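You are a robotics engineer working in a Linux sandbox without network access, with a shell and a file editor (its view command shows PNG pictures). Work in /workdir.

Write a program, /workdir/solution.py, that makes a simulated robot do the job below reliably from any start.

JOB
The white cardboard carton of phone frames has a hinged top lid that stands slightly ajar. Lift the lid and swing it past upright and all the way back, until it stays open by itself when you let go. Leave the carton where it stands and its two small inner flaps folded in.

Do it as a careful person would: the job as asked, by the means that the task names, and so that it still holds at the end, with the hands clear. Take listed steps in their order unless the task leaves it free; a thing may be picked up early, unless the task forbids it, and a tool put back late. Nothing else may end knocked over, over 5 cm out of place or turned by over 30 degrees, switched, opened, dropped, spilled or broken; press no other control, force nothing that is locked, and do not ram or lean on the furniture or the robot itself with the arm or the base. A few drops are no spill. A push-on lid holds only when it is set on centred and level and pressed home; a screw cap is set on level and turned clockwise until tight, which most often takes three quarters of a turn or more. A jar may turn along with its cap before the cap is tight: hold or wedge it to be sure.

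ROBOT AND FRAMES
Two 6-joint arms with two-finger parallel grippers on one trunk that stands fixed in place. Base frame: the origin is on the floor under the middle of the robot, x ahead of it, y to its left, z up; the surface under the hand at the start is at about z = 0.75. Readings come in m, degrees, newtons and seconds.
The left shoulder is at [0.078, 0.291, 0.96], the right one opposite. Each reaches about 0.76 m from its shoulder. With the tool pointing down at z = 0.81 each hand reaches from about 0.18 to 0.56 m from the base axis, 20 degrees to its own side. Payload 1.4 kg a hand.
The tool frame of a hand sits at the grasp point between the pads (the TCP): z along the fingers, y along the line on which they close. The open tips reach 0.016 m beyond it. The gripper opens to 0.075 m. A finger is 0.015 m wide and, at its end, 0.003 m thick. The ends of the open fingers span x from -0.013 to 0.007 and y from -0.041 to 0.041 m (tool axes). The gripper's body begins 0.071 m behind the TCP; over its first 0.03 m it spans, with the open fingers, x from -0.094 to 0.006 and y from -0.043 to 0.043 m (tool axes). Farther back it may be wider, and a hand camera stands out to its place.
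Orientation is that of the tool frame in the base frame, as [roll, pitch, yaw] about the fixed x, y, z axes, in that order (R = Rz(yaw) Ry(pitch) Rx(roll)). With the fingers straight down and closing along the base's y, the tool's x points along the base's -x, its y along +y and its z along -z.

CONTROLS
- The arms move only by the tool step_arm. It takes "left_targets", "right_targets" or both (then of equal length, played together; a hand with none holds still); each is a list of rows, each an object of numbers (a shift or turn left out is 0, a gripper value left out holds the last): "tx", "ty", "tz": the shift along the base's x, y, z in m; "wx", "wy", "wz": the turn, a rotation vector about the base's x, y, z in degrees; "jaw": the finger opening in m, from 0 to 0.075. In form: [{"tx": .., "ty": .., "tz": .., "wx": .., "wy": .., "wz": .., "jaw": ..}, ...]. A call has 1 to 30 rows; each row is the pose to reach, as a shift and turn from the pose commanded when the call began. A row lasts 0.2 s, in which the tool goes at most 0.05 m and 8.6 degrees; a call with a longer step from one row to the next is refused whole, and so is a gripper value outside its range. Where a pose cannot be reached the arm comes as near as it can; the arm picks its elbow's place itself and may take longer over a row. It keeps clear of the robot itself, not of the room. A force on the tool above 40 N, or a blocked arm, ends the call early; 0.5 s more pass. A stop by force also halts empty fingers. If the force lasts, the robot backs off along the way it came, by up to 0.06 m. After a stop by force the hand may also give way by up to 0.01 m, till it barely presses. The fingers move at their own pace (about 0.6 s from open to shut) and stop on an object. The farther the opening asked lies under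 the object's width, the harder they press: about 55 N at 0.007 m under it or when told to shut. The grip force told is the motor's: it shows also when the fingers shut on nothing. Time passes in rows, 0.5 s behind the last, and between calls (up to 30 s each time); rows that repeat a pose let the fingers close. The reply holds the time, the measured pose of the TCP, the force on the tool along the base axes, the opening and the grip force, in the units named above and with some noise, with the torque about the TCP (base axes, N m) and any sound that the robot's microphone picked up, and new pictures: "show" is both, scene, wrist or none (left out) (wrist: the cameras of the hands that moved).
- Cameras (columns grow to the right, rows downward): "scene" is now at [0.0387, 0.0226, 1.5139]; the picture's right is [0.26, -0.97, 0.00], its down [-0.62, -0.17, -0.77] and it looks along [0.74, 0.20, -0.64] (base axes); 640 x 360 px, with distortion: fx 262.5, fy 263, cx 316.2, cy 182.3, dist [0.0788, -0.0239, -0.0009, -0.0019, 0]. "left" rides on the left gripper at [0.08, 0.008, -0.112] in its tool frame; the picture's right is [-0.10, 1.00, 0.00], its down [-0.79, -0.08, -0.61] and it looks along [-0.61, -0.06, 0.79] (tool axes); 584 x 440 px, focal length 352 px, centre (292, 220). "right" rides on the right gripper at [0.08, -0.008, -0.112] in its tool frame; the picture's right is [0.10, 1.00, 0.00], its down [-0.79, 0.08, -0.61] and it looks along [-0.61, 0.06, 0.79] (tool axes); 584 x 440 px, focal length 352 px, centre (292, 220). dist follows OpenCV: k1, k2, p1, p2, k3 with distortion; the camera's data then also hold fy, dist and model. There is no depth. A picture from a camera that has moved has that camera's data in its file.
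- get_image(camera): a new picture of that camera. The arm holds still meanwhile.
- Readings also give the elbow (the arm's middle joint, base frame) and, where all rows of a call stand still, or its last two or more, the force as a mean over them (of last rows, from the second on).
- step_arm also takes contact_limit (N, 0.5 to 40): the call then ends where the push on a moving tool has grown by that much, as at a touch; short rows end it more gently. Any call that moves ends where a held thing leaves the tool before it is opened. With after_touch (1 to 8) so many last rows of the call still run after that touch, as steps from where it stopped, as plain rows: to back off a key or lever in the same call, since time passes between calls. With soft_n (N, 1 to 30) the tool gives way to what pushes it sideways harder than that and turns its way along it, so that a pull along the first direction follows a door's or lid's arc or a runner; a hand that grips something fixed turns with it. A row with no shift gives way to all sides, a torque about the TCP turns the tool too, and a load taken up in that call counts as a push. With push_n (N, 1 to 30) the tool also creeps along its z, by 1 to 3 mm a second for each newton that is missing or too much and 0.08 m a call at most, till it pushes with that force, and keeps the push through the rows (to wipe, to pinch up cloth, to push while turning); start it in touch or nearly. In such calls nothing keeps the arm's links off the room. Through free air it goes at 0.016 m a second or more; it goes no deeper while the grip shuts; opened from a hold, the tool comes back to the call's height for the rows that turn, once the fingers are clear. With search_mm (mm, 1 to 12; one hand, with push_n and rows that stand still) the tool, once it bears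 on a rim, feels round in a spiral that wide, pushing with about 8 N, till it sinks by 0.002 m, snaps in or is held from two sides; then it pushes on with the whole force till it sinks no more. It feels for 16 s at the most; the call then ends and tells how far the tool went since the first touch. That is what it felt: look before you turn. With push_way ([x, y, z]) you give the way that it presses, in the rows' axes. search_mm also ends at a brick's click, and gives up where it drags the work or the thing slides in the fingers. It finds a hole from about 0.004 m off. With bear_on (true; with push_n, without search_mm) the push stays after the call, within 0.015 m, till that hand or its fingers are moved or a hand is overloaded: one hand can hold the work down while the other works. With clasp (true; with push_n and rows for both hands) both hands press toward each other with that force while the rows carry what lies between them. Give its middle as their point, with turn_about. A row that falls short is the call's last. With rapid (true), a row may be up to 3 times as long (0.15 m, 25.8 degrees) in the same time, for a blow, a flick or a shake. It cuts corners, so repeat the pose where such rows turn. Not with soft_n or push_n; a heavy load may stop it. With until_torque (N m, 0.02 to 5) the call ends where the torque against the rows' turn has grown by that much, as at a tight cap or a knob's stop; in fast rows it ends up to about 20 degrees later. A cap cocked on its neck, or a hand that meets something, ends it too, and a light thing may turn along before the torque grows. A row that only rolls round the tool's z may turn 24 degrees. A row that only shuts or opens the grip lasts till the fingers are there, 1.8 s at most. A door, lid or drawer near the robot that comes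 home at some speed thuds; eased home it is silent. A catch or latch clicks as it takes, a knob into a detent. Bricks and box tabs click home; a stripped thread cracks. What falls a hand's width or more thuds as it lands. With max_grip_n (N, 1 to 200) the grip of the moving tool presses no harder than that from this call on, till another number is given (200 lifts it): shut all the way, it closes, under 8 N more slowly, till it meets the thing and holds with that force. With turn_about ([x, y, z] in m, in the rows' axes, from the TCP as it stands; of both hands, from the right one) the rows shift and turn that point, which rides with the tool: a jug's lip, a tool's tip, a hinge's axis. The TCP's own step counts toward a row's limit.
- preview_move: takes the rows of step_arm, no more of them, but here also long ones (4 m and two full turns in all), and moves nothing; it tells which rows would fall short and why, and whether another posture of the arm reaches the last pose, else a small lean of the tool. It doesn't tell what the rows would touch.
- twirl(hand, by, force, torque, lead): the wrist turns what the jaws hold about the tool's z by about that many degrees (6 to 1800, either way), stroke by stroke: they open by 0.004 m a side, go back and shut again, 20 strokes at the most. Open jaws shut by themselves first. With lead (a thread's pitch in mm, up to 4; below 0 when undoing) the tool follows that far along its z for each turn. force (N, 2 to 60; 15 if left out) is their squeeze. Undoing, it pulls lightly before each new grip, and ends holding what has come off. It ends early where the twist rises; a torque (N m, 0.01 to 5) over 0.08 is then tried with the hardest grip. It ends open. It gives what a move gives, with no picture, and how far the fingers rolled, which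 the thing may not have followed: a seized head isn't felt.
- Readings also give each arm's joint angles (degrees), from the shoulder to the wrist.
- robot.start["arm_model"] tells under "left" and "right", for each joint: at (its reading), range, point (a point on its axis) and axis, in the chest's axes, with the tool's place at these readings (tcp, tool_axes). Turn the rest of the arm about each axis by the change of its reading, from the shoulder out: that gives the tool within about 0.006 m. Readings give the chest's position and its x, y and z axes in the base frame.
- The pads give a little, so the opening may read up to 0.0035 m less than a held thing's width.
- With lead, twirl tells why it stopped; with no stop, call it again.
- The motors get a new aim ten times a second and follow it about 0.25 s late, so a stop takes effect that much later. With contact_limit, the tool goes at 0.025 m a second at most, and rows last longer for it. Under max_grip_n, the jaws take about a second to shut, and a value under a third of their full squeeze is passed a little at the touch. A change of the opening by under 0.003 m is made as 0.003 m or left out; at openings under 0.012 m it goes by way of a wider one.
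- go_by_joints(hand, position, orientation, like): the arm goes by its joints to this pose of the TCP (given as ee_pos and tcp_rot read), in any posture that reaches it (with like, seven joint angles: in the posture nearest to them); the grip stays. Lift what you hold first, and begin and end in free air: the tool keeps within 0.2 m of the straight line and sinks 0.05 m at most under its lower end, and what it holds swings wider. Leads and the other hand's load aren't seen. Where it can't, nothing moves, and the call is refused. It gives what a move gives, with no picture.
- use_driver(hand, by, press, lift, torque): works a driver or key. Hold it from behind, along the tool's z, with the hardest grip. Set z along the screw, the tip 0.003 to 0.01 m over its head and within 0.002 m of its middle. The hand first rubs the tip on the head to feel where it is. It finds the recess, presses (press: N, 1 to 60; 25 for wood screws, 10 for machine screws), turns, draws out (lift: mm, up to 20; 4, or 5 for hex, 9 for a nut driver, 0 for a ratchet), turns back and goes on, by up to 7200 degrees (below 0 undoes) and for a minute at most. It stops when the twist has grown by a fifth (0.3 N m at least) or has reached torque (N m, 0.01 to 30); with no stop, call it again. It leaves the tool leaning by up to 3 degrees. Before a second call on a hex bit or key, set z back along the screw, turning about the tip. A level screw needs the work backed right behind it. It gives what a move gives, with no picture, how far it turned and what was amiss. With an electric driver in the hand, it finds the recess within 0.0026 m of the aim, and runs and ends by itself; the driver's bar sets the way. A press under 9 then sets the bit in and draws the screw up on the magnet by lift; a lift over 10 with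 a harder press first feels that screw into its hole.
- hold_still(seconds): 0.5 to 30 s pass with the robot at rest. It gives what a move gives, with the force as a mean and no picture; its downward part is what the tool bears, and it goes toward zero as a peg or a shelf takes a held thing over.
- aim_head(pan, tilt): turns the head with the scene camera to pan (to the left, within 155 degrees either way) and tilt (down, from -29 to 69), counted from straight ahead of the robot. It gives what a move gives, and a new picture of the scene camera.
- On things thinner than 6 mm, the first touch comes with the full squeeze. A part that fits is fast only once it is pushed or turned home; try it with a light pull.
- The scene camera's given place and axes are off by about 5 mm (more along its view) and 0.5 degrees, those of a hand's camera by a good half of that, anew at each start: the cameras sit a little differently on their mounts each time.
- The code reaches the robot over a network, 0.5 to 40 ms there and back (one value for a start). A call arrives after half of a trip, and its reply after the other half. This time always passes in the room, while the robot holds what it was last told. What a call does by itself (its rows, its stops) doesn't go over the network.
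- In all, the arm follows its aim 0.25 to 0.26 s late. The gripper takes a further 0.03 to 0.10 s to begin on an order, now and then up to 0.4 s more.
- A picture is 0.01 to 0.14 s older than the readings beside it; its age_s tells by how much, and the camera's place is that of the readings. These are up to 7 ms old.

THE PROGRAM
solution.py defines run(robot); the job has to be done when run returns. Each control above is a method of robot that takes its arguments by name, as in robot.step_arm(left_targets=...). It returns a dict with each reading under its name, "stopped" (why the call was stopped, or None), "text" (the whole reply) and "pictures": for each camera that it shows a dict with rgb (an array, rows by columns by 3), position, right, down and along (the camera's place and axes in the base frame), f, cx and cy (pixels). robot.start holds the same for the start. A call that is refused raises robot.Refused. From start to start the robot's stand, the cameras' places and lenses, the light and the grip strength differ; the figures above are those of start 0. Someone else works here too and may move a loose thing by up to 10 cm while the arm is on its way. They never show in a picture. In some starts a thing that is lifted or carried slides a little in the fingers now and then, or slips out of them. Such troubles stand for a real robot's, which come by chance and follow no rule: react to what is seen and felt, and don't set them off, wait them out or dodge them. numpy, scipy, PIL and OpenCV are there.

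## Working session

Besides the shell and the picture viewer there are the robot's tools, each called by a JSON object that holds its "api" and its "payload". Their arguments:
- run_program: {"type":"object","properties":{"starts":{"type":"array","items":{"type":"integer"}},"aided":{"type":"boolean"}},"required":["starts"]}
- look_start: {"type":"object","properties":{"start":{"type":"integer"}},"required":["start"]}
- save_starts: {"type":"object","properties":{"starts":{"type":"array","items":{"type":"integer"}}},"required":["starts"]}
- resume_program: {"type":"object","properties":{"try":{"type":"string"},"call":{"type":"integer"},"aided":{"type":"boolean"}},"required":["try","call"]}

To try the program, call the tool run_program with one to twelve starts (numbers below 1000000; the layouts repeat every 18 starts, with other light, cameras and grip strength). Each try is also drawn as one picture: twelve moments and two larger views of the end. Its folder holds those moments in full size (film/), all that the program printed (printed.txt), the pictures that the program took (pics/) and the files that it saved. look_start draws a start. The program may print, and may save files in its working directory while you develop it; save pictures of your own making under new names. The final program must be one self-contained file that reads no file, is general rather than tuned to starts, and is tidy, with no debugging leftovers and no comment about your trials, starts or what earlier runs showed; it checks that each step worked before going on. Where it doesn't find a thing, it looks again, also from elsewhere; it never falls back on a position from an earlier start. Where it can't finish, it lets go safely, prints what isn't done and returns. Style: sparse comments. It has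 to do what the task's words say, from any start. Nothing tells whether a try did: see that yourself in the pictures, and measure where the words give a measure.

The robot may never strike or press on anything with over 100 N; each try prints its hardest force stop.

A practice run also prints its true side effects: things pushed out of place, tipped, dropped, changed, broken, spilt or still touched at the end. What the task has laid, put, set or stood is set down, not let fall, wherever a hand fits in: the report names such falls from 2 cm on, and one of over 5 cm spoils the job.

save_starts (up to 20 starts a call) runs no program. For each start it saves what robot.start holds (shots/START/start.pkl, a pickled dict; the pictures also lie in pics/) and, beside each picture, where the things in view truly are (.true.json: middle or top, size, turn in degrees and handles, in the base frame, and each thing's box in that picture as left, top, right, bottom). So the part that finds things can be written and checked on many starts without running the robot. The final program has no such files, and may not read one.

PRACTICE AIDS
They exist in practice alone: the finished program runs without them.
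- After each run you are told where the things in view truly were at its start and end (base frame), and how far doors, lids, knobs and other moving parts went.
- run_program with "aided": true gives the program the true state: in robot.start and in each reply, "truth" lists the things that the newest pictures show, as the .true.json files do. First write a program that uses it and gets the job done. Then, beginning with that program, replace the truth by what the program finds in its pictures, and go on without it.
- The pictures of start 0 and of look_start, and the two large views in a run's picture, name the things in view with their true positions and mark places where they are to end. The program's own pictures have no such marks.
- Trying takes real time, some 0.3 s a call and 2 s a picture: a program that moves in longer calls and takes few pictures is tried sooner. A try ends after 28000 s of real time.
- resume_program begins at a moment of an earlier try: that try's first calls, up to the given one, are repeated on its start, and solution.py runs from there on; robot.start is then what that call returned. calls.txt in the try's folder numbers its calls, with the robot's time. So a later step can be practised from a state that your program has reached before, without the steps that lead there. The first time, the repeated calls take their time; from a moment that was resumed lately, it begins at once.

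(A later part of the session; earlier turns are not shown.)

View /workdir/pics/m0.png

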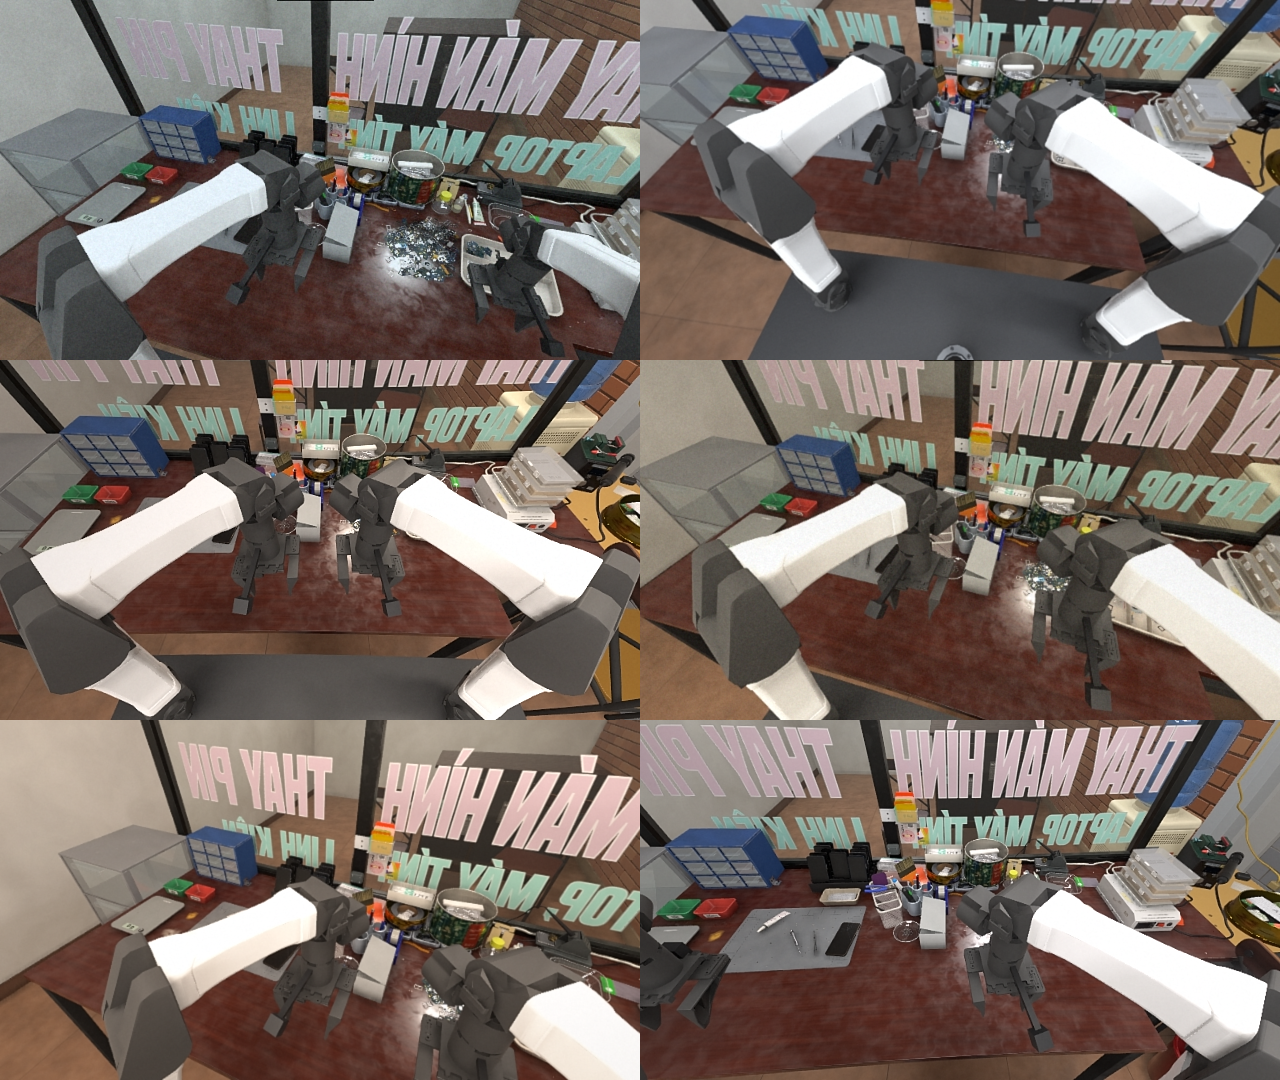

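View /workdir/pics/m1.png

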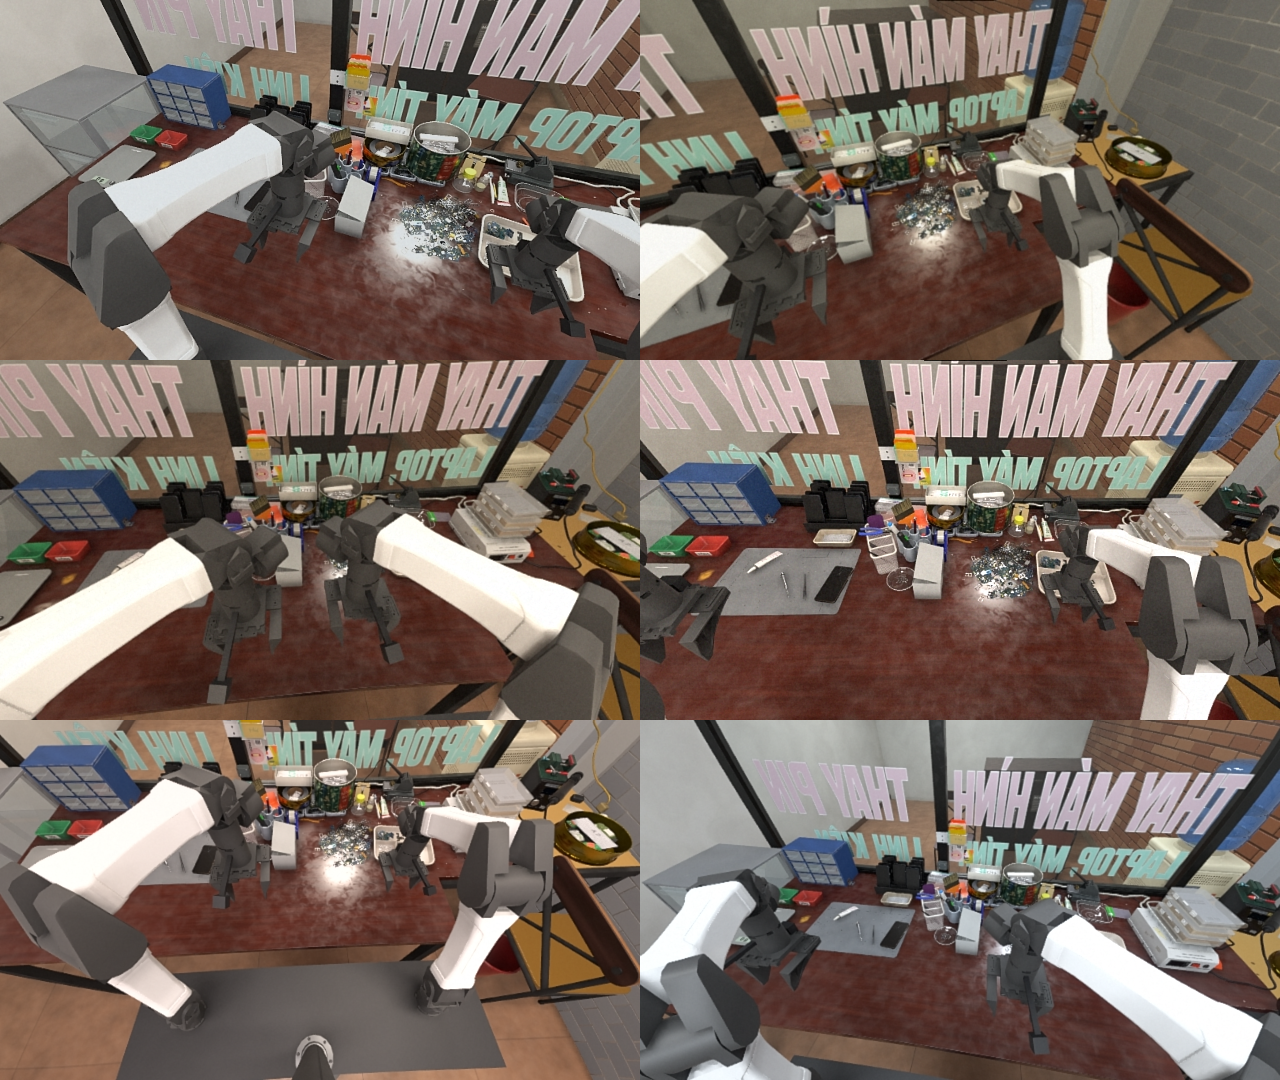

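View /workdir/pics/m2.png

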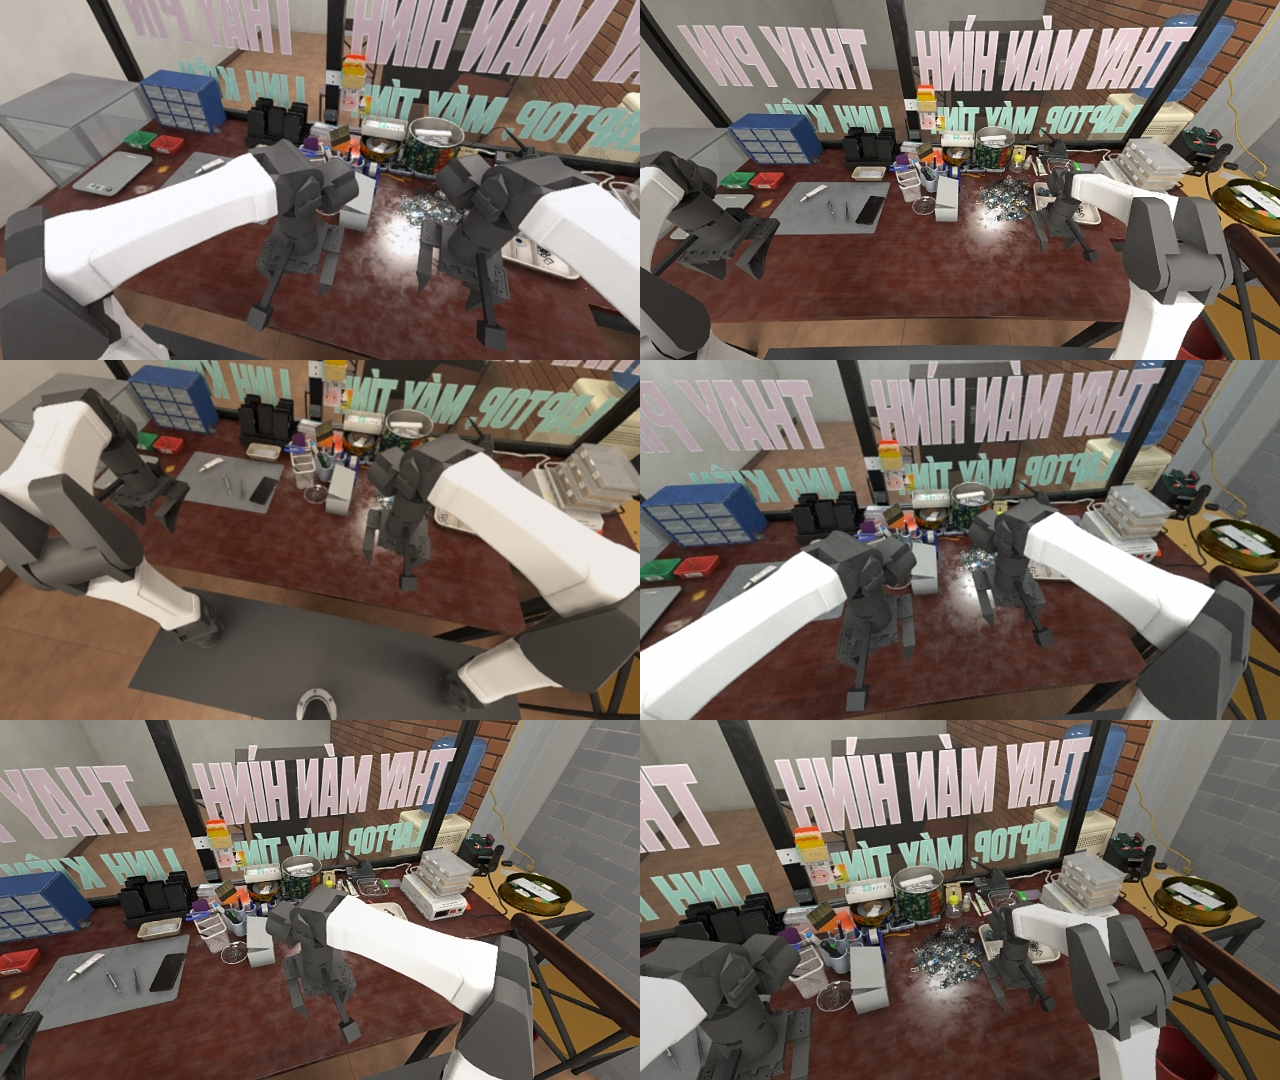

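```bash
cd /workdir; cat > tools.py <<'E'
import pickle,json,numpy as np,cv2
def load(s): return pickle.load(open(f'/workdir/shots/{s}/start.pkl','rb'))
def truth(s,c='scene'):
    out={}
    for cc in ['scene','left','right']:
        for th in json.load(open(f'/workdir/shots/{s}/pics/000_{cc}.true.json'))['things']:
            if cc==c: out[th['name']]=th
            else: out.setdefault(th['name'],th)
    return out
E
python3 -c "
from tools import *
tiles=[]
for s,c in [(9,'scene'),(17,'scene'),(6,'scene'),(0,'left'),(3,'left'),(2,'right')]:
    im=cv2.imread(f'shots/{s}/pics/000_{c}.png'); b=truth(s,c)['carton lid']['box']
    cx,cy=(b[0]+b[2])//2,(b[1]+b[3])//2
    r=50 if c=='scene' else 100
    if c!='scene': cy-=30
    t=cv2.getRectSubPix(im,(2*r,2*r),(cx,cy)); t=cv2.resize(t,(500,500),interpolation=cv2.INTER_CUBIC)
    if c!='scene': t=t[::-1,::-1]
    tiles.append(t)
cv2.imwrite('pics/z.png',np.vstack([np.hstack(tiles[:3]),np.hstack(tiles[3:])]))
for s in range(18):
    d=load(s)['pictures']; print(s,{c:(d[c]['rgb'].shape,d[c]['f'],d[c]['cx'],d[c]['cy'],d[c].get('dist')) for c in d})
print(d['scene'].keys())
"
```

```text
0 {'scene': ((360, 640, 3), 262.5, 316.2, 182.3, array([ 0.0788, -0.0239, -0.0009, -0.0019,  0.    ])), 'right': ((440, 584, 3), 352.1, 292.0, 220.0, None), 'left': ((440, 584, 3), 352.1, 292.0, 220.0, None)}
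1 {'scene': ((360, 640, 3), 234.7, 316.2, 182.3, array([ 0.0788, -0.0239, -0.0009, -0.0019,  0.    ])), 'right': ((440, 584, 3), 352.1, 292.0, 220.0, None), 'left': ((440, 584, 3), 352.1, 292.0, 220.0, None)}
2 {'scene': ((360, 640, 3), 238.3, 316.2, 182.3, array([ 0.0788, -0.0239, -0.0009, -0.0019,  0.    ])), 'right': ((440, 584, 3), 352.1, 292.0, 220.0, None), 'left': ((440, 584, 3), 352.1, 292.0, 220.0, None)}
3 {'scene': ((360, 640, 3), 261.7, 316.2, 182.3, array([ 0.0788, -0.0239, -0.0009, -0.0019,  0.    ])), 'right': ((440, 584, 3), 352.1, 292.0, 220.0, None), 'left': ((440, 584, 3), 352.1, 292.0, 220.0, None)}
4 {'scene': ((360, 640, 3), 281.9, 316.2, 182.3, array([ 0.0788, -0.0239, -0.0009, -0.0019,  0.    ])), 'right': ((440, 584, 3), 352.1, 292.0, 220.0, None), 'left': ((440, 584, 3), 352.1, 292.0, 220.0, None)}
5 {'scene': ((360, 640, 3), 252.0, 316.2, 182.3, array([ 0.0788, -0.0239, -0.0009, -0.0019,  0.    ])), 'right': ((440, 584, 3), 352.1, 292.0, 220.0, None), 'left': ((440, 584, 3), 352.1, 292.0, 220.0, None)}
6 {'scene': ((360, 640, 3), 275.3, 316.2, 182.3, array([ 0.0788, -0.0239, -0.0009, -0.0019,  0.    ])), 'right': ((440, 584, 3), 352.1, 292.0, 220.0, None), 'left': ((440, 584, 3), 352.1, 292.0, 220.0, None)}
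7 {'scene': ((360, 640, 3), 256.5, 316.2, 182.3, array([ 0.0788, -0.0239, -0.0009, -0.0019,  0.    ])), 'right': ((440, 584, 3), 352.1, 292.0, 220.0, None), 'left': ((440, 584, 3), 352.1, 292.0, 220.0, None)}
8 {'scene': ((360, 640, 3), 249.3, 316.2, 182.3, array([ 0.0788, -0.0239, -0.0009, -0.0019,  0.    ])), 'right': ((440, 584, 3), 352.1, 292.0, 220.0, None), 'left': ((440, 584, 3), 352.1, 292.0, 220.0, None)}
9 {'scene': ((360, 640, 3), 260.3, 316.2, 182.3, array([ 0.0788, -0.0239, -0.0009, -0.0019,  0.    ])), 'right': ((440, 584, 3), 352.1, 292.0, 220.0, None), 'left': ((440, 584, 3), 352.1, 292.0, 220.0, None)}
10 {'scene': ((360, 640, 3), 219.5, 316.2, 182.3, array([ 0.0788, -0.0239, -0.0009, -0.0019,  0.    ])), 'right': ((440, 584, 3), 352.1, 292.0, 220.0, None), 'left': ((440, 584, 3), 352.1, 292.0, 220.0, None)}
11 {'scene': ((360, 640, 3), 220.9, 316.2, 182.3, array([ 0.0788, -0.0239, -0.0009, -0.0019,  0.    ])), 'right': ((440, 584, 3), 352.1, 292.0, 220.0, None), 'left': ((440, 584, 3), 352.1, 292.0, 220.0, None)}
12 {'scene': ((360, 640, 3), 272.8, 316.2, 182.3, array([ 0.0788, -0.0239, -0.0009, -0.0019,  0.    ])), 'right': ((440, 584, 3), 352.1, 292.0, 220.0, None), 'left': ((440, 584, 3), 352.1, 292.0, 220.0, None)}
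13 {'scene': ((360, 640, 3), 217.9, 316.2, 182.3, array([ 0.0788, -0.0239, -0.0009, -0.0019,  0.    ])), 'right': ((440, 584, 3), 352.1, 292.0, 220.0, None), 'left': ((440, 584, 3), 352.1, 292.0, 220.0, None)}
14 {'scene': ((360, 640, 3), 222.0, 316.2, 182.3, array([ 0.0788, -0.0239, -0.0009, -0.0019,  0.    ])), 'right': ((440, 584, 3), 352.1, 292.0, 220.0, None), 'left': ((440, 584, 3), 352.1, 292.0, 220.0, None)}
15 {'scene': ((360, 640, 3), 251.3, 316.2, 182.3, array([ 0.0788, -0.0239, -0.0009, -0.0019,  0.    ])), 'right': ((440, 584, 3), 352.1, 292.0, 220.0, None), 'left': ((440, 584, 3), 352.1, 292.0, 220.0, None)}
16 {'scene': ((360, 640, 3), 235.3, 316.2, 182.3, array([ 0.0788, -0.0239, -0.0009, -0.0019,  0.    ])), 'right': ((440, 584, 3), 352.1, 292.0, 220.0, None), 'left': ((440, 584, 3), 352.1, 292.0, 220.0, None)}
17 {'scene': ((360, 640, 3), 291.0, 316.2, 182.3, array([ 0.0788, -0.0239, -0.0009, -0.0019,  0.    ])), 'right': ((440, 584, 3), 352.1, 292.0, 220.0, None), 'left': ((440, 584, 3), 352.1, 292.0, 220.0, None)}
dict_keys(['position', 'right', 'down', 'along', 'f', 'cx', 'cy', 'fy', 'dist', 'model', 'age_s', 'rgb'])
```

View /workdir/pics/z.png

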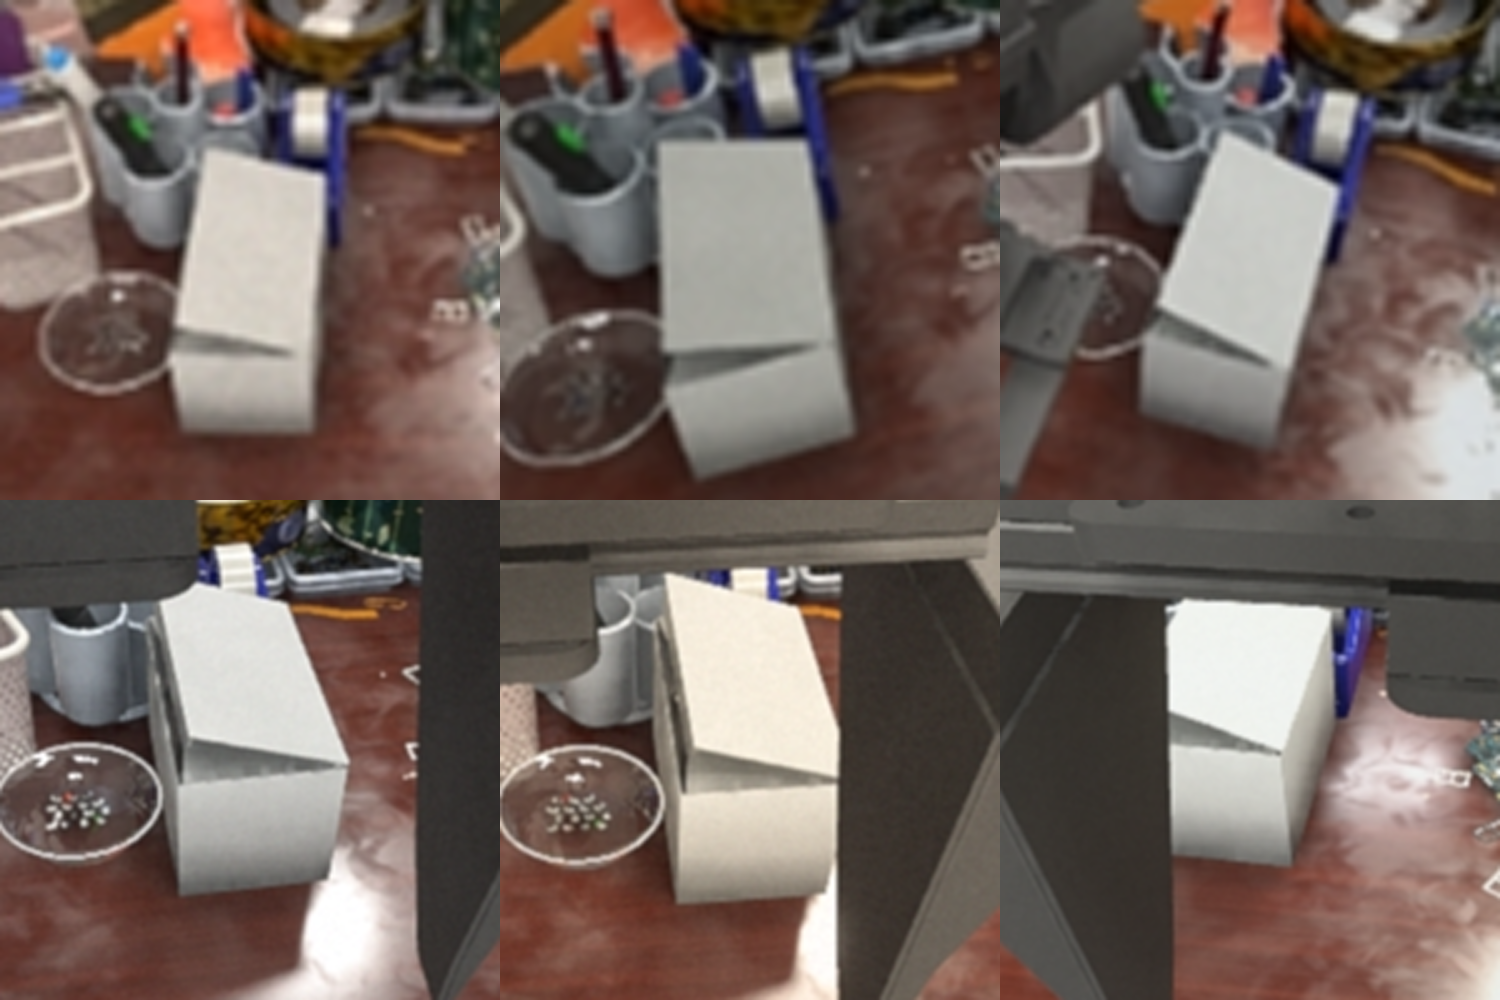

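```bash
cd /workdir; cat > kin.py <<'E'
import numpy as np
from scipy.spatial.transform import Rotation as Rot
from scipy.optimize import least_squares
class Arm:
    def __init__(s,start,side):
        m=start['arm_model'][side]
        s.q0=np.array(m['at']); s.pt=np.array(m['point']); s.ax=np.array(m['axis']); s.rng=np.array(m['range'])
        s.p0=np.array(m['tcp']); s.R0=np.array(m['tool_axes']).T
        s.R0=Rot.from_matrix(s.R0).as_matrix()
        s.c=np.array(start['chest position'])
        s.idx=[0,1,3,4,5,6]
    def fk(s,q,pts=False):
        R=np.eye(3); t=np.zeros(3); P=[]
        for i in range(7):
            P.append(R@s.pt[i]+t+s.c)
            if i==2: continue
            Ri=Rot.from_rotvec(s.ax[i]/np.linalg.norm(s.ax[i])*np.radians(q[i]-s.q0[i])).as_matrix()
            t=R@(s.pt[i]-Ri@s.pt[i])+t; R=R@Ri
        if pts: return np.array(P)
        return R@s.p0+t+s.c, R@s.R0
    def ik(s,p,R,q=None):
        q=np.array(s.q0 if q is None else q,float)
        def full(x):
            qq=np.zeros(7); qq[s.idx]=x; return qq
        def f(x):
            pp,RR=s.fk(full(x))
            return np.r_[(pp-p)*1000,Rot.from_matrix(RR@R.T).as_rotvec()*200]
        lo,hi=s.rng[s.idx,0],s.rng[s.idx,1]
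        r=least_squares(f,np.clip(q[s.idx],lo+.01,hi-.01),bounds=(lo,hi))
        return full(r.x),np.linalg.norm(r.fun[:3]),np.linalg.norm(r.fun[3:])/200*57.3
def toolR(yaw,down,roll):
    """z along heading yaw, dipped by down; roll 0 = camera below"""
    B=np.array([[0,0,-1.],[0,1,0],[1,0,0]]).T
    return (Rot.from_euler('z',yaw,degrees=True)*Rot.from_euler('y',down,degrees=True)*Rot.from_euler('x',roll,degrees=True)).as_matrix()@B
E
python3 -c "
from kin import *; from tools import *
np.set_printoptions(precision=3,suppress=True,linewidth=200)
d=load(0); L=Arm(d,'left'); Rr=Arm(d,'right')
print(toolR(0,90,0))
for s in (1,5): 
    e=load(s); print(L.fk(e['left_joint angles'])[0],e['left_ee_pos'])
for arm,name in ((L,'L'),(Rr,'R')):
  for hx,hy in ((0.59,0.0),(0.54,0.048)):
   for dip in (0,20):
    print(name,hx,hy,dip); q=np.array([20,40,0,100,-30,90,0.])
    for th in (10,45,90,135,180,200):
        t=np.radians(th); p=np.array([hx+0.01,hy+0.065*np.cos(t),0.837+0.065*np.sin(t)])
        R=toolR(0,dip,th-90)
        q,e1,e2=arm.ik(p,R,q); P=arm.fk(q,True)
        print('  ',th,q.round(0),round(e1,1),round(e2,1),P[3],P[4],P[5],p+R@[0.08,0,-.112])
"
```

```text
[[-1.  0.  0.]
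 [ 0.  1.  0.]
 [-0.  0. -1.]]
[0.302 0.159 1.031] [0.3015, 0.159, 1.0307]
[0.26  0.464 1.027] [0.2598, 0.4635, 1.0267]
L 0.59 0.0 0
   10 [ 27.  61.   0. 111. -81. 117.  80.] 0.0 0.0 [0.282 0.185 1.089] [0.368 0.141 0.856] [0.434 0.107 0.895] [ 0.488 -0.015  0.834]
   45 [ 31.  51.   0. 110. -71. 121.  45.] 0.0 0.0 [0.253 0.185 1.126] [0.37  0.115 0.914] [0.434 0.077 0.954] [ 0.488 -0.011  0.826]
   90 [ 39.  52.   0.  97. -59. 129.  -0.] 0.0 0.0 [0.237 0.158 1.124] [0.376 0.046 0.946] [0.434 0.    0.986] [0.488 0.    0.822]
   135 [ 45.  65.   0.  77. -52. 135. -45.] 0.0 0.0 [0.243 0.116 1.071] [ 0.382 -0.025  0.914] [ 0.434 -0.077  0.954] [0.488 0.011 0.826]
   180 [ 48.  83.   0.  59. -52. 138. -90.] 0.0 0.0 [0.25  0.092 0.993] [ 0.384 -0.054  0.837] [ 0.434 -0.109  0.877] [0.488 0.015 0.837]
   200 [  47.   89.    0.   55.  -54.  137. -110.] 0.0 0.0 [0.253 0.092 0.964] [ 0.383 -0.048  0.8  ] [ 0.434 -0.102  0.839] [0.488 0.014 0.842]
L 0.59 0.0 20
   10 [ 27.  47.   0. 110. -45. 115.  90.] 0.0 0.0 [0.249 0.206 1.142] [0.385 0.138 0.94 ] [0.46  0.101 0.949] [ 0.49  -0.015  0.874]
   45 [ 29.  41.   0. 103. -31. 118.  56.] 0.0 0.0 [0.227 0.206 1.16 ] [0.395 0.111 0.998] [0.468 0.07  1.006] [ 0.475 -0.011  0.868]
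   90 [ 37.  45.   0.  86. -16. 124.  14.] 0.0 0.0 [0.226 0.175 1.146] [0.405 0.04  1.031] [ 0.472 -0.01   1.036] [0.467 0.    0.865]
   135 [ 44.  59.   0.  67.  -9. 131. -27.] 0.0 0.0 [0.238 0.13  1.097] [ 0.407 -0.031  1.002] [ 0.467 -0.089  1.004] [0.475 0.011 0.868]
   180 [ 47.  72.   0.  59. -13. 133. -70.] 0.0 0.0 [0.245 0.103 1.043] [ 0.399 -0.061  0.929] [ 0.456 -0.123  0.929] [0.495 0.015 0.875]
   200 [ 47.  75.   0.  61. -18. 133. -90.] 0.0 0.0 [0.248 0.1   1.028] [ 0.394 -0.055  0.892] [ 0.451 -0.116  0.892] [0.504 0.014 0.879]
L 0.54 0.048 0
   10 [ 24.  53.   0. 128. -88. 114.  81.] 5.1 3.0 [0.271 0.205 1.118] [0.32  0.183 0.872] [0.39  0.152 0.907] [0.438 0.033 0.834]
   45 [ 28.  44.   0. 129. -83. 118.  45.] 0.0 0.0 [0.239 0.203 1.15 ] [0.319 0.16  0.914] [0.384 0.125 0.954] [0.438 0.037 0.826]
   90 [ 38.  42.   0. 118. -70. 128.  -0.] 0.0 0.0 [0.215 0.179 1.156] [0.325 0.093 0.946] [0.384 0.048 0.986] [0.438 0.048 0.822]
   135 [ 45.  54.   0. 102. -66. 135. -45.] 0.0 0.0 [0.224 0.133 1.114] [0.332 0.024 0.914] [ 0.384 -0.029  0.954] [0.438 0.059 0.826]
   180 [ 48.  71.   0.  89. -70. 138. -90.] 0.0 0.0 [0.24  0.099 1.046] [ 0.334 -0.006  0.837] [ 0.384 -0.061  0.877] [0.438 0.063 0.837]
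   200 [  48.   78.    0.   86.  -73.  138. -110.] 0.0 0.0 [0.247 0.095 1.017] [0.334 0.    0.8  ] [ 0.384 -0.054  0.839] [0.438 0.062 0.842]
L 0.54 0.048 20
   10 [ 23.  39.   0. 129. -56. 112.  88.] 0.0 0.0 [0.231 0.227 1.166] [0.333 0.183 0.94 ] [0.41  0.15  0.949] [0.44  0.033 0.874]
   45 [ 27.  30.   0. 123. -41. 115.  55.] 0.0 0.0 [0.197 0.231 1.188] [0.343 0.156 0.997] [0.418 0.118 1.006] [0.425 0.037 0.868]
   90 [ 36.  32.   0. 108. -27. 123.  14.] 0.0 0.0 [0.191 0.205 1.183] [0.354 0.088 1.031] [0.422 0.039 1.036] [0.417 0.048 0.865]
   135 [ 44.  44.   0.  95. -22. 130. -27.] 0.0 0.0 [0.208 0.159 1.149] [0.357 0.017 1.002] [ 0.417 -0.041  1.004] [0.425 0.059 0.868]
   180 [ 47.  58.   0.  89. -29. 134. -70.] 0.0 0.0 [0.225 0.122 1.102] [ 0.349 -0.013  0.929] [ 0.406 -0.075  0.929] [0.445 0.063 0.875]
   200 [ 47.  62.   0.  91. -35. 134. -90.] 0.0 0.0 [0.232 0.114 1.083] [ 0.344 -0.007  0.892] [ 0.401 -0.068  0.892] [0.454 0.062 0.879]
R 0.59 0.0 0
   10 [ 47.  79.   0.  62. -51. 137. -80.] 0.0 0.0 [ 0.249 -0.094  1.01 ] [0.384 0.053 0.856] [0.434 0.107 0.895] [ 0.488 -0.015  0.834]
   45 [ 45.  65.   0.  77. -52. 135. -45.] 0.0 0.0 [ 0.243 -0.116  1.071] [0.382 0.025 0.914] [0.434 0.077 0.954] [ 0.488 -0.011  0.826]
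   90 [ 39.  52.   0.  97. -59. 129.   0.] 0.0 0.0 [ 0.237 -0.158  1.124] [ 0.376 -0.046  0.946] [0.434 0.    0.985] [0.488 0.    0.822]
   135 [ 31.  51.   0. 110. -71. 121.  45.] 0.0 0.0 [ 0.253 -0.185  1.126] [ 0.37  -0.115  0.914] [ 0.434 -0.077  0.954] [0.488 0.011 0.826]
   180 [ 27.  65.   0. 109. -84. 117.  90.] 0.0 0.0 [ 0.29  -0.182  1.074] [ 0.368 -0.143  0.837] [ 0.434 -0.109  0.876] [0.488 0.015 0.837]
   200 [ 28.  72.   0. 104. -86. 118. 110.] 0.0 0.0 [ 0.3   -0.173  1.04 ] [ 0.368 -0.137  0.8  ] [ 0.434 -0.102  0.839] [0.488 0.014 0.842]
R 0.59 0.0 20
   10 [ 47.  69.   0.  59. -11. 133. -60.] 0.0 0.0 [ 0.244 -0.106  1.053] [0.401 0.06  0.947] [0.459 0.121 0.947] [ 0.49  -0.015  0.874]
   45 [ 44.  59.   0.  67.  -9. 130. -27.] 0.0 0.0 [ 0.238 -0.13   1.097] [0.407 0.031 1.002] [0.467 0.089 1.004] [ 0.475 -0.011  0.868]
   90 [ 37.  45.   0.  86. -16. 124.  14.] 0.0 0.0 [ 0.226 -0.175  1.146] [ 0.405 -0.04   1.031] [0.472 0.01  1.036] [0.467 0.    0.865]
   135 [ 29.  41.   0. 103. -31. 118.  56.] 0.0 0.0 [ 0.227 -0.205  1.16 ] [ 0.395 -0.111  0.998] [ 0.468 -0.07   1.005] [0.475 0.011 0.868]
   180 [ 26.  49.   0. 111. -48. 115. 100.] 0.0 0.0 [ 0.258 -0.202  1.132] [ 0.382 -0.139  0.922] [ 0.457 -0.102  0.93 ] [0.495 0.015 0.875]
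   200 [ 27.  56.   0. 110. -55. 115. 118.] 1.1 1.8 [ 0.273 -0.19   1.107] [ 0.378 -0.136  0.883] [ 0.452 -0.098  0.893] [0.504 0.014 0.879]
R 0.54 0.048 0
   10 [ 55.  80.   0.  59. -50. 145. -80.] 0.0 0.0 [ 0.223 -0.071  1.004] [0.341 0.095 0.856] [0.384 0.155 0.895] [0.438 0.033 0.834]
   45 [ 53.  66.   0.  76. -52. 143. -45.] 0.0 0.0 [ 0.218 -0.092  1.068] [0.339 0.066 0.914] [0.384 0.125 0.954] [0.438 0.037 0.826]
   90 [ 47.  51.   0.  99. -59. 137.   0.] 0.0 0.0 [ 0.213 -0.135  1.126] [ 0.333 -0.006  0.946] [0.384 0.048 0.985] [0.438 0.048 0.822]
   135 [ 40.  49.   0. 114. -73. 130.  45.] 0.0 0.0 [ 0.229 -0.158  1.132] [ 0.327 -0.077  0.914] [ 0.384 -0.029  0.954] [0.438 0.059 0.826]
   180 [ 36.  63.   0. 114. -87. 126.  90.] 0.0 0.0 [ 0.266 -0.148  1.079] [ 0.324 -0.105  0.837] [ 0.384 -0.061  0.876] [0.438 0.063 0.837]
   200 [ 37.  71.   0. 108. -88. 127. 111.] 1.4 0.8 [ 0.274 -0.137  1.047] [ 0.325 -0.098  0.804] [ 0.385 -0.053  0.842] [0.438 0.062 0.842]
R 0.54 0.048 20
   10 [ 54.  71.   0.  55.  -5. 139. -55.] 0.0 0.0 [ 0.22  -0.083  1.047] [0.359 0.105 0.951] [0.409 0.172 0.946] [0.44  0.033 0.874]
   45 [ 51.  59.   0.  65.  -4. 137. -22.] 0.0 0.0 [ 0.216 -0.108  1.095] [0.364 0.075 1.006] [0.417 0.14  1.003] [0.425 0.037 0.868]
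   90 [ 45.  44.   0.  87. -14. 132.  19.] 0.0 0.0 [ 0.204 -0.157  1.15 ] [0.362 0.002 1.034] [0.422 0.061 1.035] [0.417 0.048 0.865]
   135 [ 38.  38.   0. 107. -31. 126.  60.] 0.0 0.0 [ 0.204 -0.187  1.168] [ 0.352 -0.071  1.   ] [ 0.417 -0.019  1.005] [0.425 0.059 0.868]
   180 [ 36.  47.   0. 116. -49. 123. 104.] 0.0 0.0 [ 0.233 -0.176  1.14 ] [ 0.339 -0.1    0.924] [ 0.407 -0.052  0.93 ] [0.445 0.063 0.875]
   200 [ 36.  55.   0. 115. -59. 123. 118.] 3.0 5.0 [ 0.252 -0.161  1.11 ] [ 0.334 -0.102  0.879] [ 0.402 -0.053  0.89 ] [0.454 0.062 0.879]
```

```bash
cd /workdir; cat > lib.txt <<'E'
import numpy as np, cv2, pickle
from scipy.spatial.transform import Rotation as Rot
np.set_printoptions(precision=4,suppress=True,linewidth=200)
def toolR(yaw,down,roll):
    B=np.array([[0,0,-1.],[0,1,0],[1,0,0]]).T
    return (Rot.from_euler('z',yaw,degrees=True)*Rot.from_euler('y',down,degrees=True)*Rot.from_euler('x',roll,degrees=True)).as_matrix()@B
LOG=[]
class Hand:
    def __init__(s,robot,side):
        s.r=robot; s.side=side; s.last=robot.start
        s.p,s.R=s.read()
    def read(s):
        return np.array(s.last[s.side+'_ee_pos']),Rot.from_euler('xyz',s.last[s.side+'_tcp_rot'],degrees=True).as_matrix()
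    def rows(s,poses,jaw=None,v=0.03,w=7.,hold=0):
        out=[]; p,R=s.p,s.R
        for P,Q in poses:
            rv=Rot.from_matrix(Q@R.T).as_rotvec()
            n=max(1,int(np.ceil(max(np.linalg.norm(P-p)/v,np.degrees(np.linalg.norm(rv))/w))))
            for i in range(1,n+1): out.append((p+(P-p)*i/n,Rot.from_rotvec(rv*i/n).as_matrix()@R))
            p,R=P,Q
        return out+[out[-1]]*hold
    def go(s,poses,jaw=None,v=0.03,w=7.,hold=0,tag='',**kw):
        seq=s.rows(poses,jaw,v,w,hold)
        while seq:
            part,seq=seq[:30],seq[30:]
            rows=[]
            for P,Q in part:
                d=P-s.p; r=Rot.from_matrix(Q@s.R.T).as_rotvec(degrees=True)
                row=dict(tx=d[0],ty=d[1],tz=d[2],wx=r[0],wy=r[1],wz=r[2])
                if jaw is not None: row['jaw']=jaw
                rows.append({k:float(x) for k,x in row.items()})
            s.last=s.r.step_arm(**{s.side+'_targets':rows},**(kw if not seq else {k:v for k,v in kw.items() if k!='show'}))
            s.p,s.R=part[-1]
            if s.last['stopped']:
                print('STOPPED',s.last['stopped']); s.p,s.R=s.read(); break
        p,R=s.read()
        print(tag,s.side,'cmd',s.p,'err mm',((p-s.p)*1000).round(1),'deg',Rot.from_matrix(R@s.R.T).as_rotvec(degrees=True).round(1),'F',s.last[s.side+'_wrist_force'],'q',s.last[s.side+'_joint angles'],'w',s.last[s.side+'_gripper_width'])
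        LOG.append((tag,s.last))
        return s.last
def things(rep):
    t=rep.get('truth')
    if t is None: return {}
    if isinstance(t,dict) and 'things' in t: t=t['things']
    if isinstance(t,dict):
        t=[x for v in t.values() for x in (v['things'] if isinstance(v,dict) else v)]
    return {x['name']:x for x in t}
E
cat lib.txt > solution.py; cat >> solution.py <<'E'
def run(robot):
    print(type(robot.start['truth']),str(robot.start['truth'])[:400])
    lid=things(robot.start)['carton lid']
    piv=np.array(lid['pivot']); ax=np.array(lid['axis']); ax/=np.linalg.norm(ax); up=np.array([0,0,1.]); lf=np.cross(up,ax)
    yaw=np.degrees(np.arctan2(ax[1],ax[0]))
    L=Hand(robot,'left'); R=Hand(robot,'right')
    f=piv-0.08*ax
    r=L.go([(f-0.10*ax+0.06*lf+0.12*up,toolR(yaw,40,-40))],jaw=0.075,show='both',tag='a')
    print(r['text'])
    r=L.go([(f-0.08*ax+0.07*lf+0.03*up,toolR(yaw,10,-80))],jaw=0.075,show='both',tag='b')
    r=L.go([(f-0.04*ax+0.07*lf+0.015*up,toolR(yaw,10,-80))],jaw=0.0,show='both',tag='c',hold=3)
    print(robot.preview_move(right_targets=[dict(tx=0.05)]))
    R.go([(np.array([0.42,-0.22,0.98]),R.R)],tag='r0')
    R.go([(np.array([0.47,-0.13,0.93]),toolR(85,50,0))],tag='r1',show='both')
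    pickle.dump(LOG,open('log.pkl','wb'))
E
```

```text
(no output)
```

{"api": "run_program", "payload": {"starts": [0], "aided": true}}

```text
start 0: the program ran to its end; ended at 11 s after 6 calls; force stops 0; side effects: none; picture: runs/003_start0/film.png
truly, at the start (base frame, m): carton lid middle [0.621, 0.095, 0.852], turned to 18.0 degrees (shut 0.0, open 200.0); side key middle [0.571, -0.335, 0.753], turned -77.0 degrees; charging board middle [0.564, -0.216, 0.755], turned -90.0 degrees; SIM tray middle [0.587, -0.32, 0.755], turned -20.0 degrees; charging board middle [0.578, -0.23, 0.751], turned 174.0 degrees; charging board middle [0.588, -0.251, 0.752], turned -74.0 degrees; charging board middle [0.562, -0.195, 0.751], turned 110.0 degrees; charging board middle [0.592, -0.242, 0.757], turned -1.0 degrees; charging board middle [0.579, -0.216, 0.753], turned -125.0 degrees; SIM tray middle [0.599, -0.317, 0.755], turned -20.0 degrees; torn flex connector middle [0.597, -0.245, 0.759], turned 27.0 degrees; charging board middle [0.593, -0.237, 0.756], turned 149.0 degrees; SIM tray middle [0.6, -0.332, 0.753], turned -18.0 degrees; charging board middle [0.575, -0.18, 0.757], turned 137.0 degrees; charging board middle [0.564, -0.164, 0.753], turned -57.0 degrees; SIM tray middle [0.594, -0.205, 0.757], turned -109.0 degrees
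truly, at the end (base frame, m): carton lid middle [0.621, 0.095, 0.852], turned to 18.0 degrees (shut 0.0, open 200.0); front carton flap middle [0.565, 0.093, 0.836], turned to -0.0 degrees (shut 0.0, open 190.0); sleeved phone frame middle [0.622, 0.106, 0.794], turned -91.0 degrees; sleeved phone frame middle [0.62, 0.093, 0.794], turned -91.0 degrees; sleeved phone frame middle [0.619, 0.081, 0.794], turned -91.0 degrees; white carton middle [0.621, 0.093, 0.792], turned -91.0 degrees; sleeved phone frame middle [0.622, 0.068, 0.793], turned -91.0 degrees; clear bracket dish middle [0.61, 0.192, 0.763], turned -90.0 degrees; back carton flap middle [0.677, 0.091, 0.836], turned to -0.0 degrees (shut 0.0, open 190.0); shield can middle [0.558, -0.146, 0.757], turned -140.0 degrees; SIM tray middle [0.555, -0.117, 0.755], turned -20.0 degrees; charging board middle [0.555, -0.129, 0.754], turned -70.0 degrees; SIM tray middle [0.543, -0.086, 0.751], turned -30.0 degrees; charging board middle [0.569, -0.143, 0.753], turned -91.0 degrees; SIM tray middle [0.592, -0.135, 0.753], turned -47.0 degrees; SIM tray middle [0.594, -0.08, 0.751], turned -50.0 degrees
truly, parts that move: carton lid turns from 0 (shut) to 200 (open) degrees: 18 at the start, 18 to 18 on the way, 18 at the end; front carton flap turns from 0 (shut) to 190 (open) degrees: -0 at the start, -0 to -0 on the way, -0 at the end; back carton flap turns from 0 (shut) to 190 (open) degrees: -0 at the start, -0 to -0 on the way, -0 at the end; tweezer leg turns from 0 (shut) to 3 (open) degrees: -0 at the start, -0 to -0 on the way, -0 at the end
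.541, 0.095, 0.836], 'now': -0.0, 'shut_open': [0.0, 190.0]}, {'name': 'sleeved phone frame', 'centre': [0.622, 0.106, 0.794], 'size': [0.005, 0.147, 0.08], 'yaw': -91.0, 'tilt': 0, 'foot_top_z': [0.754, 0.834]}, {'name': 'sleeved phone frame', 'centre': [0.62, 0.093, 0.794], 'size': [0.005, 0.146, 0.079], 'yaw': -91.0, 'tilt': 0, 'foot_top_z': [0.754, 0.833]}, {'name': 'sleeved phone frame', 'centre': [0.619, 0.081, 0.794], 'size': [0.005, 0.15, 0.079], 'yaw': -91.0, 'tilt': 0, 'foot_top_z': [0.754, 0.833]}, {'name': 'white carton', 'centre': [0.621, 0.093, 0.792], 'size': [0.09, 0.16, 0.085], 'yaw': -91.0, 'tilt': 0, 'foot_top_z': [0.75, 0.835]}, {'name': 'sleeved phone frame', 'centre': [0.622, 0.068, 0.793], 'size': [0.005, 0.144, 0.078], 'yaw': -91.0, 'tilt': 0, 'foot_top_z': [0.754, 0.832]}, {'name': 'clear bracket dish', 'centre': [0.61, 0.192, 0.763], 'size': [0.102, 0.102, 0.027], 'yaw': -90.0, 'tilt': 0, 'foot_top_z': [0.75, 0.777]}, {'name': 'back carton flap', 'centre': [0.677, 0.091, 0.836], 'moves': 'turns', 'axis': [0.02, 1.0, 0.0], 'pivot': [0.701, 0.092, 0.836], 'now': -0.0, 'shut_open': [0.0, 190.0]}, {'name': 'side key', 'centre': [0.571, -0.335, 0.753], 'size': [0.018, 0.003, 0.002], 'yaw': -77.0, 'tilt': 0, 'foot_top_z': [0.752, 0.754]}, {'name': 'charging board', 'centre': [0.564, -0.216, 0.755], 'size': [0.044, 0.023, 0.002], 'yaw': -90.0, 'tilt': 5, 'foot_top_z': [0.752, 0.758]}, {'name': 'SIM tray', 'centre': [0.587, -0.32, 0.755], 'size': [0.03, 0.015, 0.002], 'yaw': -20.0, 'tilt': 13, 'foot_top_z': [0.752, 0.757]}, {'name': 'charging board', 'centre': [0.578, -0.23, 0.751], 'size': [0.044, 0.023, 0.002], 'yaw': 174.0, 'tilt': 0, 'foot_top_z': [0.75, 0.752]}, {'name': 'tweezer leg', 'centre': [0.669, 0.269, 0.817], 'moves': 'turns', 'axis': [0.93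, 0.36, 0.0], 'pivot': [0.66, 0.292, 0.849], 'now': -0.0, 'shut_open': [0.0, 3.0]}, {'name': 'charging board', 'centre': [0.588, -0.251, 0.752], 'size': [0.034, 0.023, 0.002], 'yaw': -74.0, 'tilt': 4, 'foot_top_z': [0.75, 0.755]}, {'name': 'charging board', 'centre': [0.562, -0.195, 0.751], 'size': [0.044, 0.023, 0.002], 'yaw': 110.0, 'tilt': 0, 'foot_top_z': [0.75, 0.752]}], 'pictures': {}}
r0 right cmd [ 0.42 -0.22  0.98] err mm [-0.8 -0.5  1.2] deg [ 0.2 -0.3  0.1] F [-7.6, -2.4, -3.6] q [11.4, 32.3, 0.0, 62.7, 84.8, 90.3, 10.7] w 0.075
r1 right cmd [ 0.47 -0.13  0.93] err mm [-1.7 -0.5  1.4] deg [-0.4  0.  -0.3] F [-7.3, -1.3, -0.5] q [13.7, 28.1, 0.0, 83.3, 53.6, 53.0, -66.0] w 0.075
```

```bash
cd /workdir; ls runs/003_start0 runs/003_start0/*/; cut -c1-260 runs/003_start0/printed.txt; cat runs/003_start0/calls.txt | cut -c1-200
```

```text
runs/003_start0:
calls.txt
film
film.png
log.pkl
pics
printed.txt
solution.py

runs/003_start0/film/:
00_0s.png
01_0s.png
02_2s.png
03_2s.png
04_5s.png
05_5s.png
06_6s.png
07_6s.png
08_11s.png
09_11s.png
10_11s.png
11_11s.png

runs/003_start0/pics/:
000_left.json
000_left.png
000_right.json
000_right.png
000_scene.json
000_scene.png
001_left.json
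001_left.png
001_scene.json
001_scene.png
002_left.json
002_left.png
002_scene.json
002_scene.png
003_left.json
003_left.png
003_scene.json
003_scene.png
006_right.json
006_right.png
006_scene.json
006_scene.png
<class 'list'> [{'name': 'carton lid', 'centre': [0.621, 0.095, 0.852], 'handles': [[0.622, 0.128, 0.864]], 'moves': 'turns', 'axis': [1.0, -0.02, 0.0], 'pivot': [0.62, 0.049, 0.837], 'now': 18.0, 'shut_open': [0.0, 200.0]}, {'name': 'side key', 'centre': [0.5
a left cmd [0.4412 0.1126 0.957 ] err mm [1.2 0.5 4.1] deg [-0.4 -0.3  0.1] F [-2.0, 1.0, 1.5] q [29.4, 1.0, 0.0, 121.3, 11.0, 111.2, 59.3] w 0.075
clock: 2.4
left_ee_pos: [0.4424, 0.1131, 0.9611]
left_tcp_rot: [-142.0, 35.8, -128.2]
left_wrist_force: [-2.0, 1.0, 1.5]
left_torque: [0.05, 0.11, -0.07]
left_gripper_width: 0.075
left_gripper_force: 0.1
left_joint angles: [29.4, 1.0, 0.0, 121.3, 11.0, 111.2, 59.3]
left_elbow: [0.0811, 0.2881, 1.2239]
right_ee_pos: [0.397, -0.2992, 0.8843]
right_tcp_rot: [-179.6, 0.0, -179.4]
right_wrist_force: [-0.1, 0.1, -0.4]
right_torque: [-0.06, -0.03, 0.0]
right_gripper_width: 0.075
right_gripper_force: 0.1
right_joint angles: [0.4, 26.8, 0.0, 93.3, 59.9, 90.4, -0.3]
right_elbow: [0.1989, -0.2989, 1.1959]
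left joints allow a turn about the tool's z of: [180.0, -50.0]
chest position: [0.0001, 0.0001, 0.9601]
chest axes: [[1.0, 0.0, 0.0], [0.0, 1.0, 0.0], [0.0, 0.0, 1.0]]
head pan, tilt: [15.0, 40.1]
b left cmd [0.4614 0.1222 0.867 ] err mm [-1.3  1.6 -5.5] deg [ 0.8  1.3 -0.1] F [-0.1, -0.4, 5.3] q [28.5, 37.3, 0.0, 151.8, -86.4, 116.9, 85.0] w 0.075
c left cmd [0.5014 0.1214 0.852 ] err mm [-1.4 -0.6  0.9] deg [-0.4 -0.2 -0. ] F [-1.6, 0.4, 2.0] q [25.4, 43.4, 0.0, 142.6, -85.3, 113.8, 84.7] w 0.0
{'stopped': None, 'text': 'every row is in reach', 'every row is in reach': '', 'truth': [{'name': 'carton lid', 'centre': [0.621, 0.095, 0.852], 'handles': [[0.622, 0.128, 0.864]], 'moves': 'turns', 'axis': [1.0, -0.02, 0.0], 'pivot': [0.62, 0.049, 0.837], 'n
r0 right cmd [ 0.42 -0.22  0.98] err mm [-0.8 -0.5  1.2] deg [ 0.2 -0.3  0.1] F [-7.6, -2.4, -3.6] q [11.4, 32.3, 0.0, 62.7, 84.8, 90.3, 10.7] w 0.075
r1 right cmd [ 0.47 -0.13  0.93] err mm [-1.7 -0.5  1.4] deg [-0.4  0.  -0.3] F [-7.3, -1.3, -0.5] q [13.7, 28.1, 0.0, 83.3, 53.6, 53.0, -66.0] w 0.075
1 2.4 s step_arm
2 4.6 s step_arm
3 6.2 s step_arm
4 6.2 s preview_move
5 7.7 s step_arm
6 11.0 s step_arm
```

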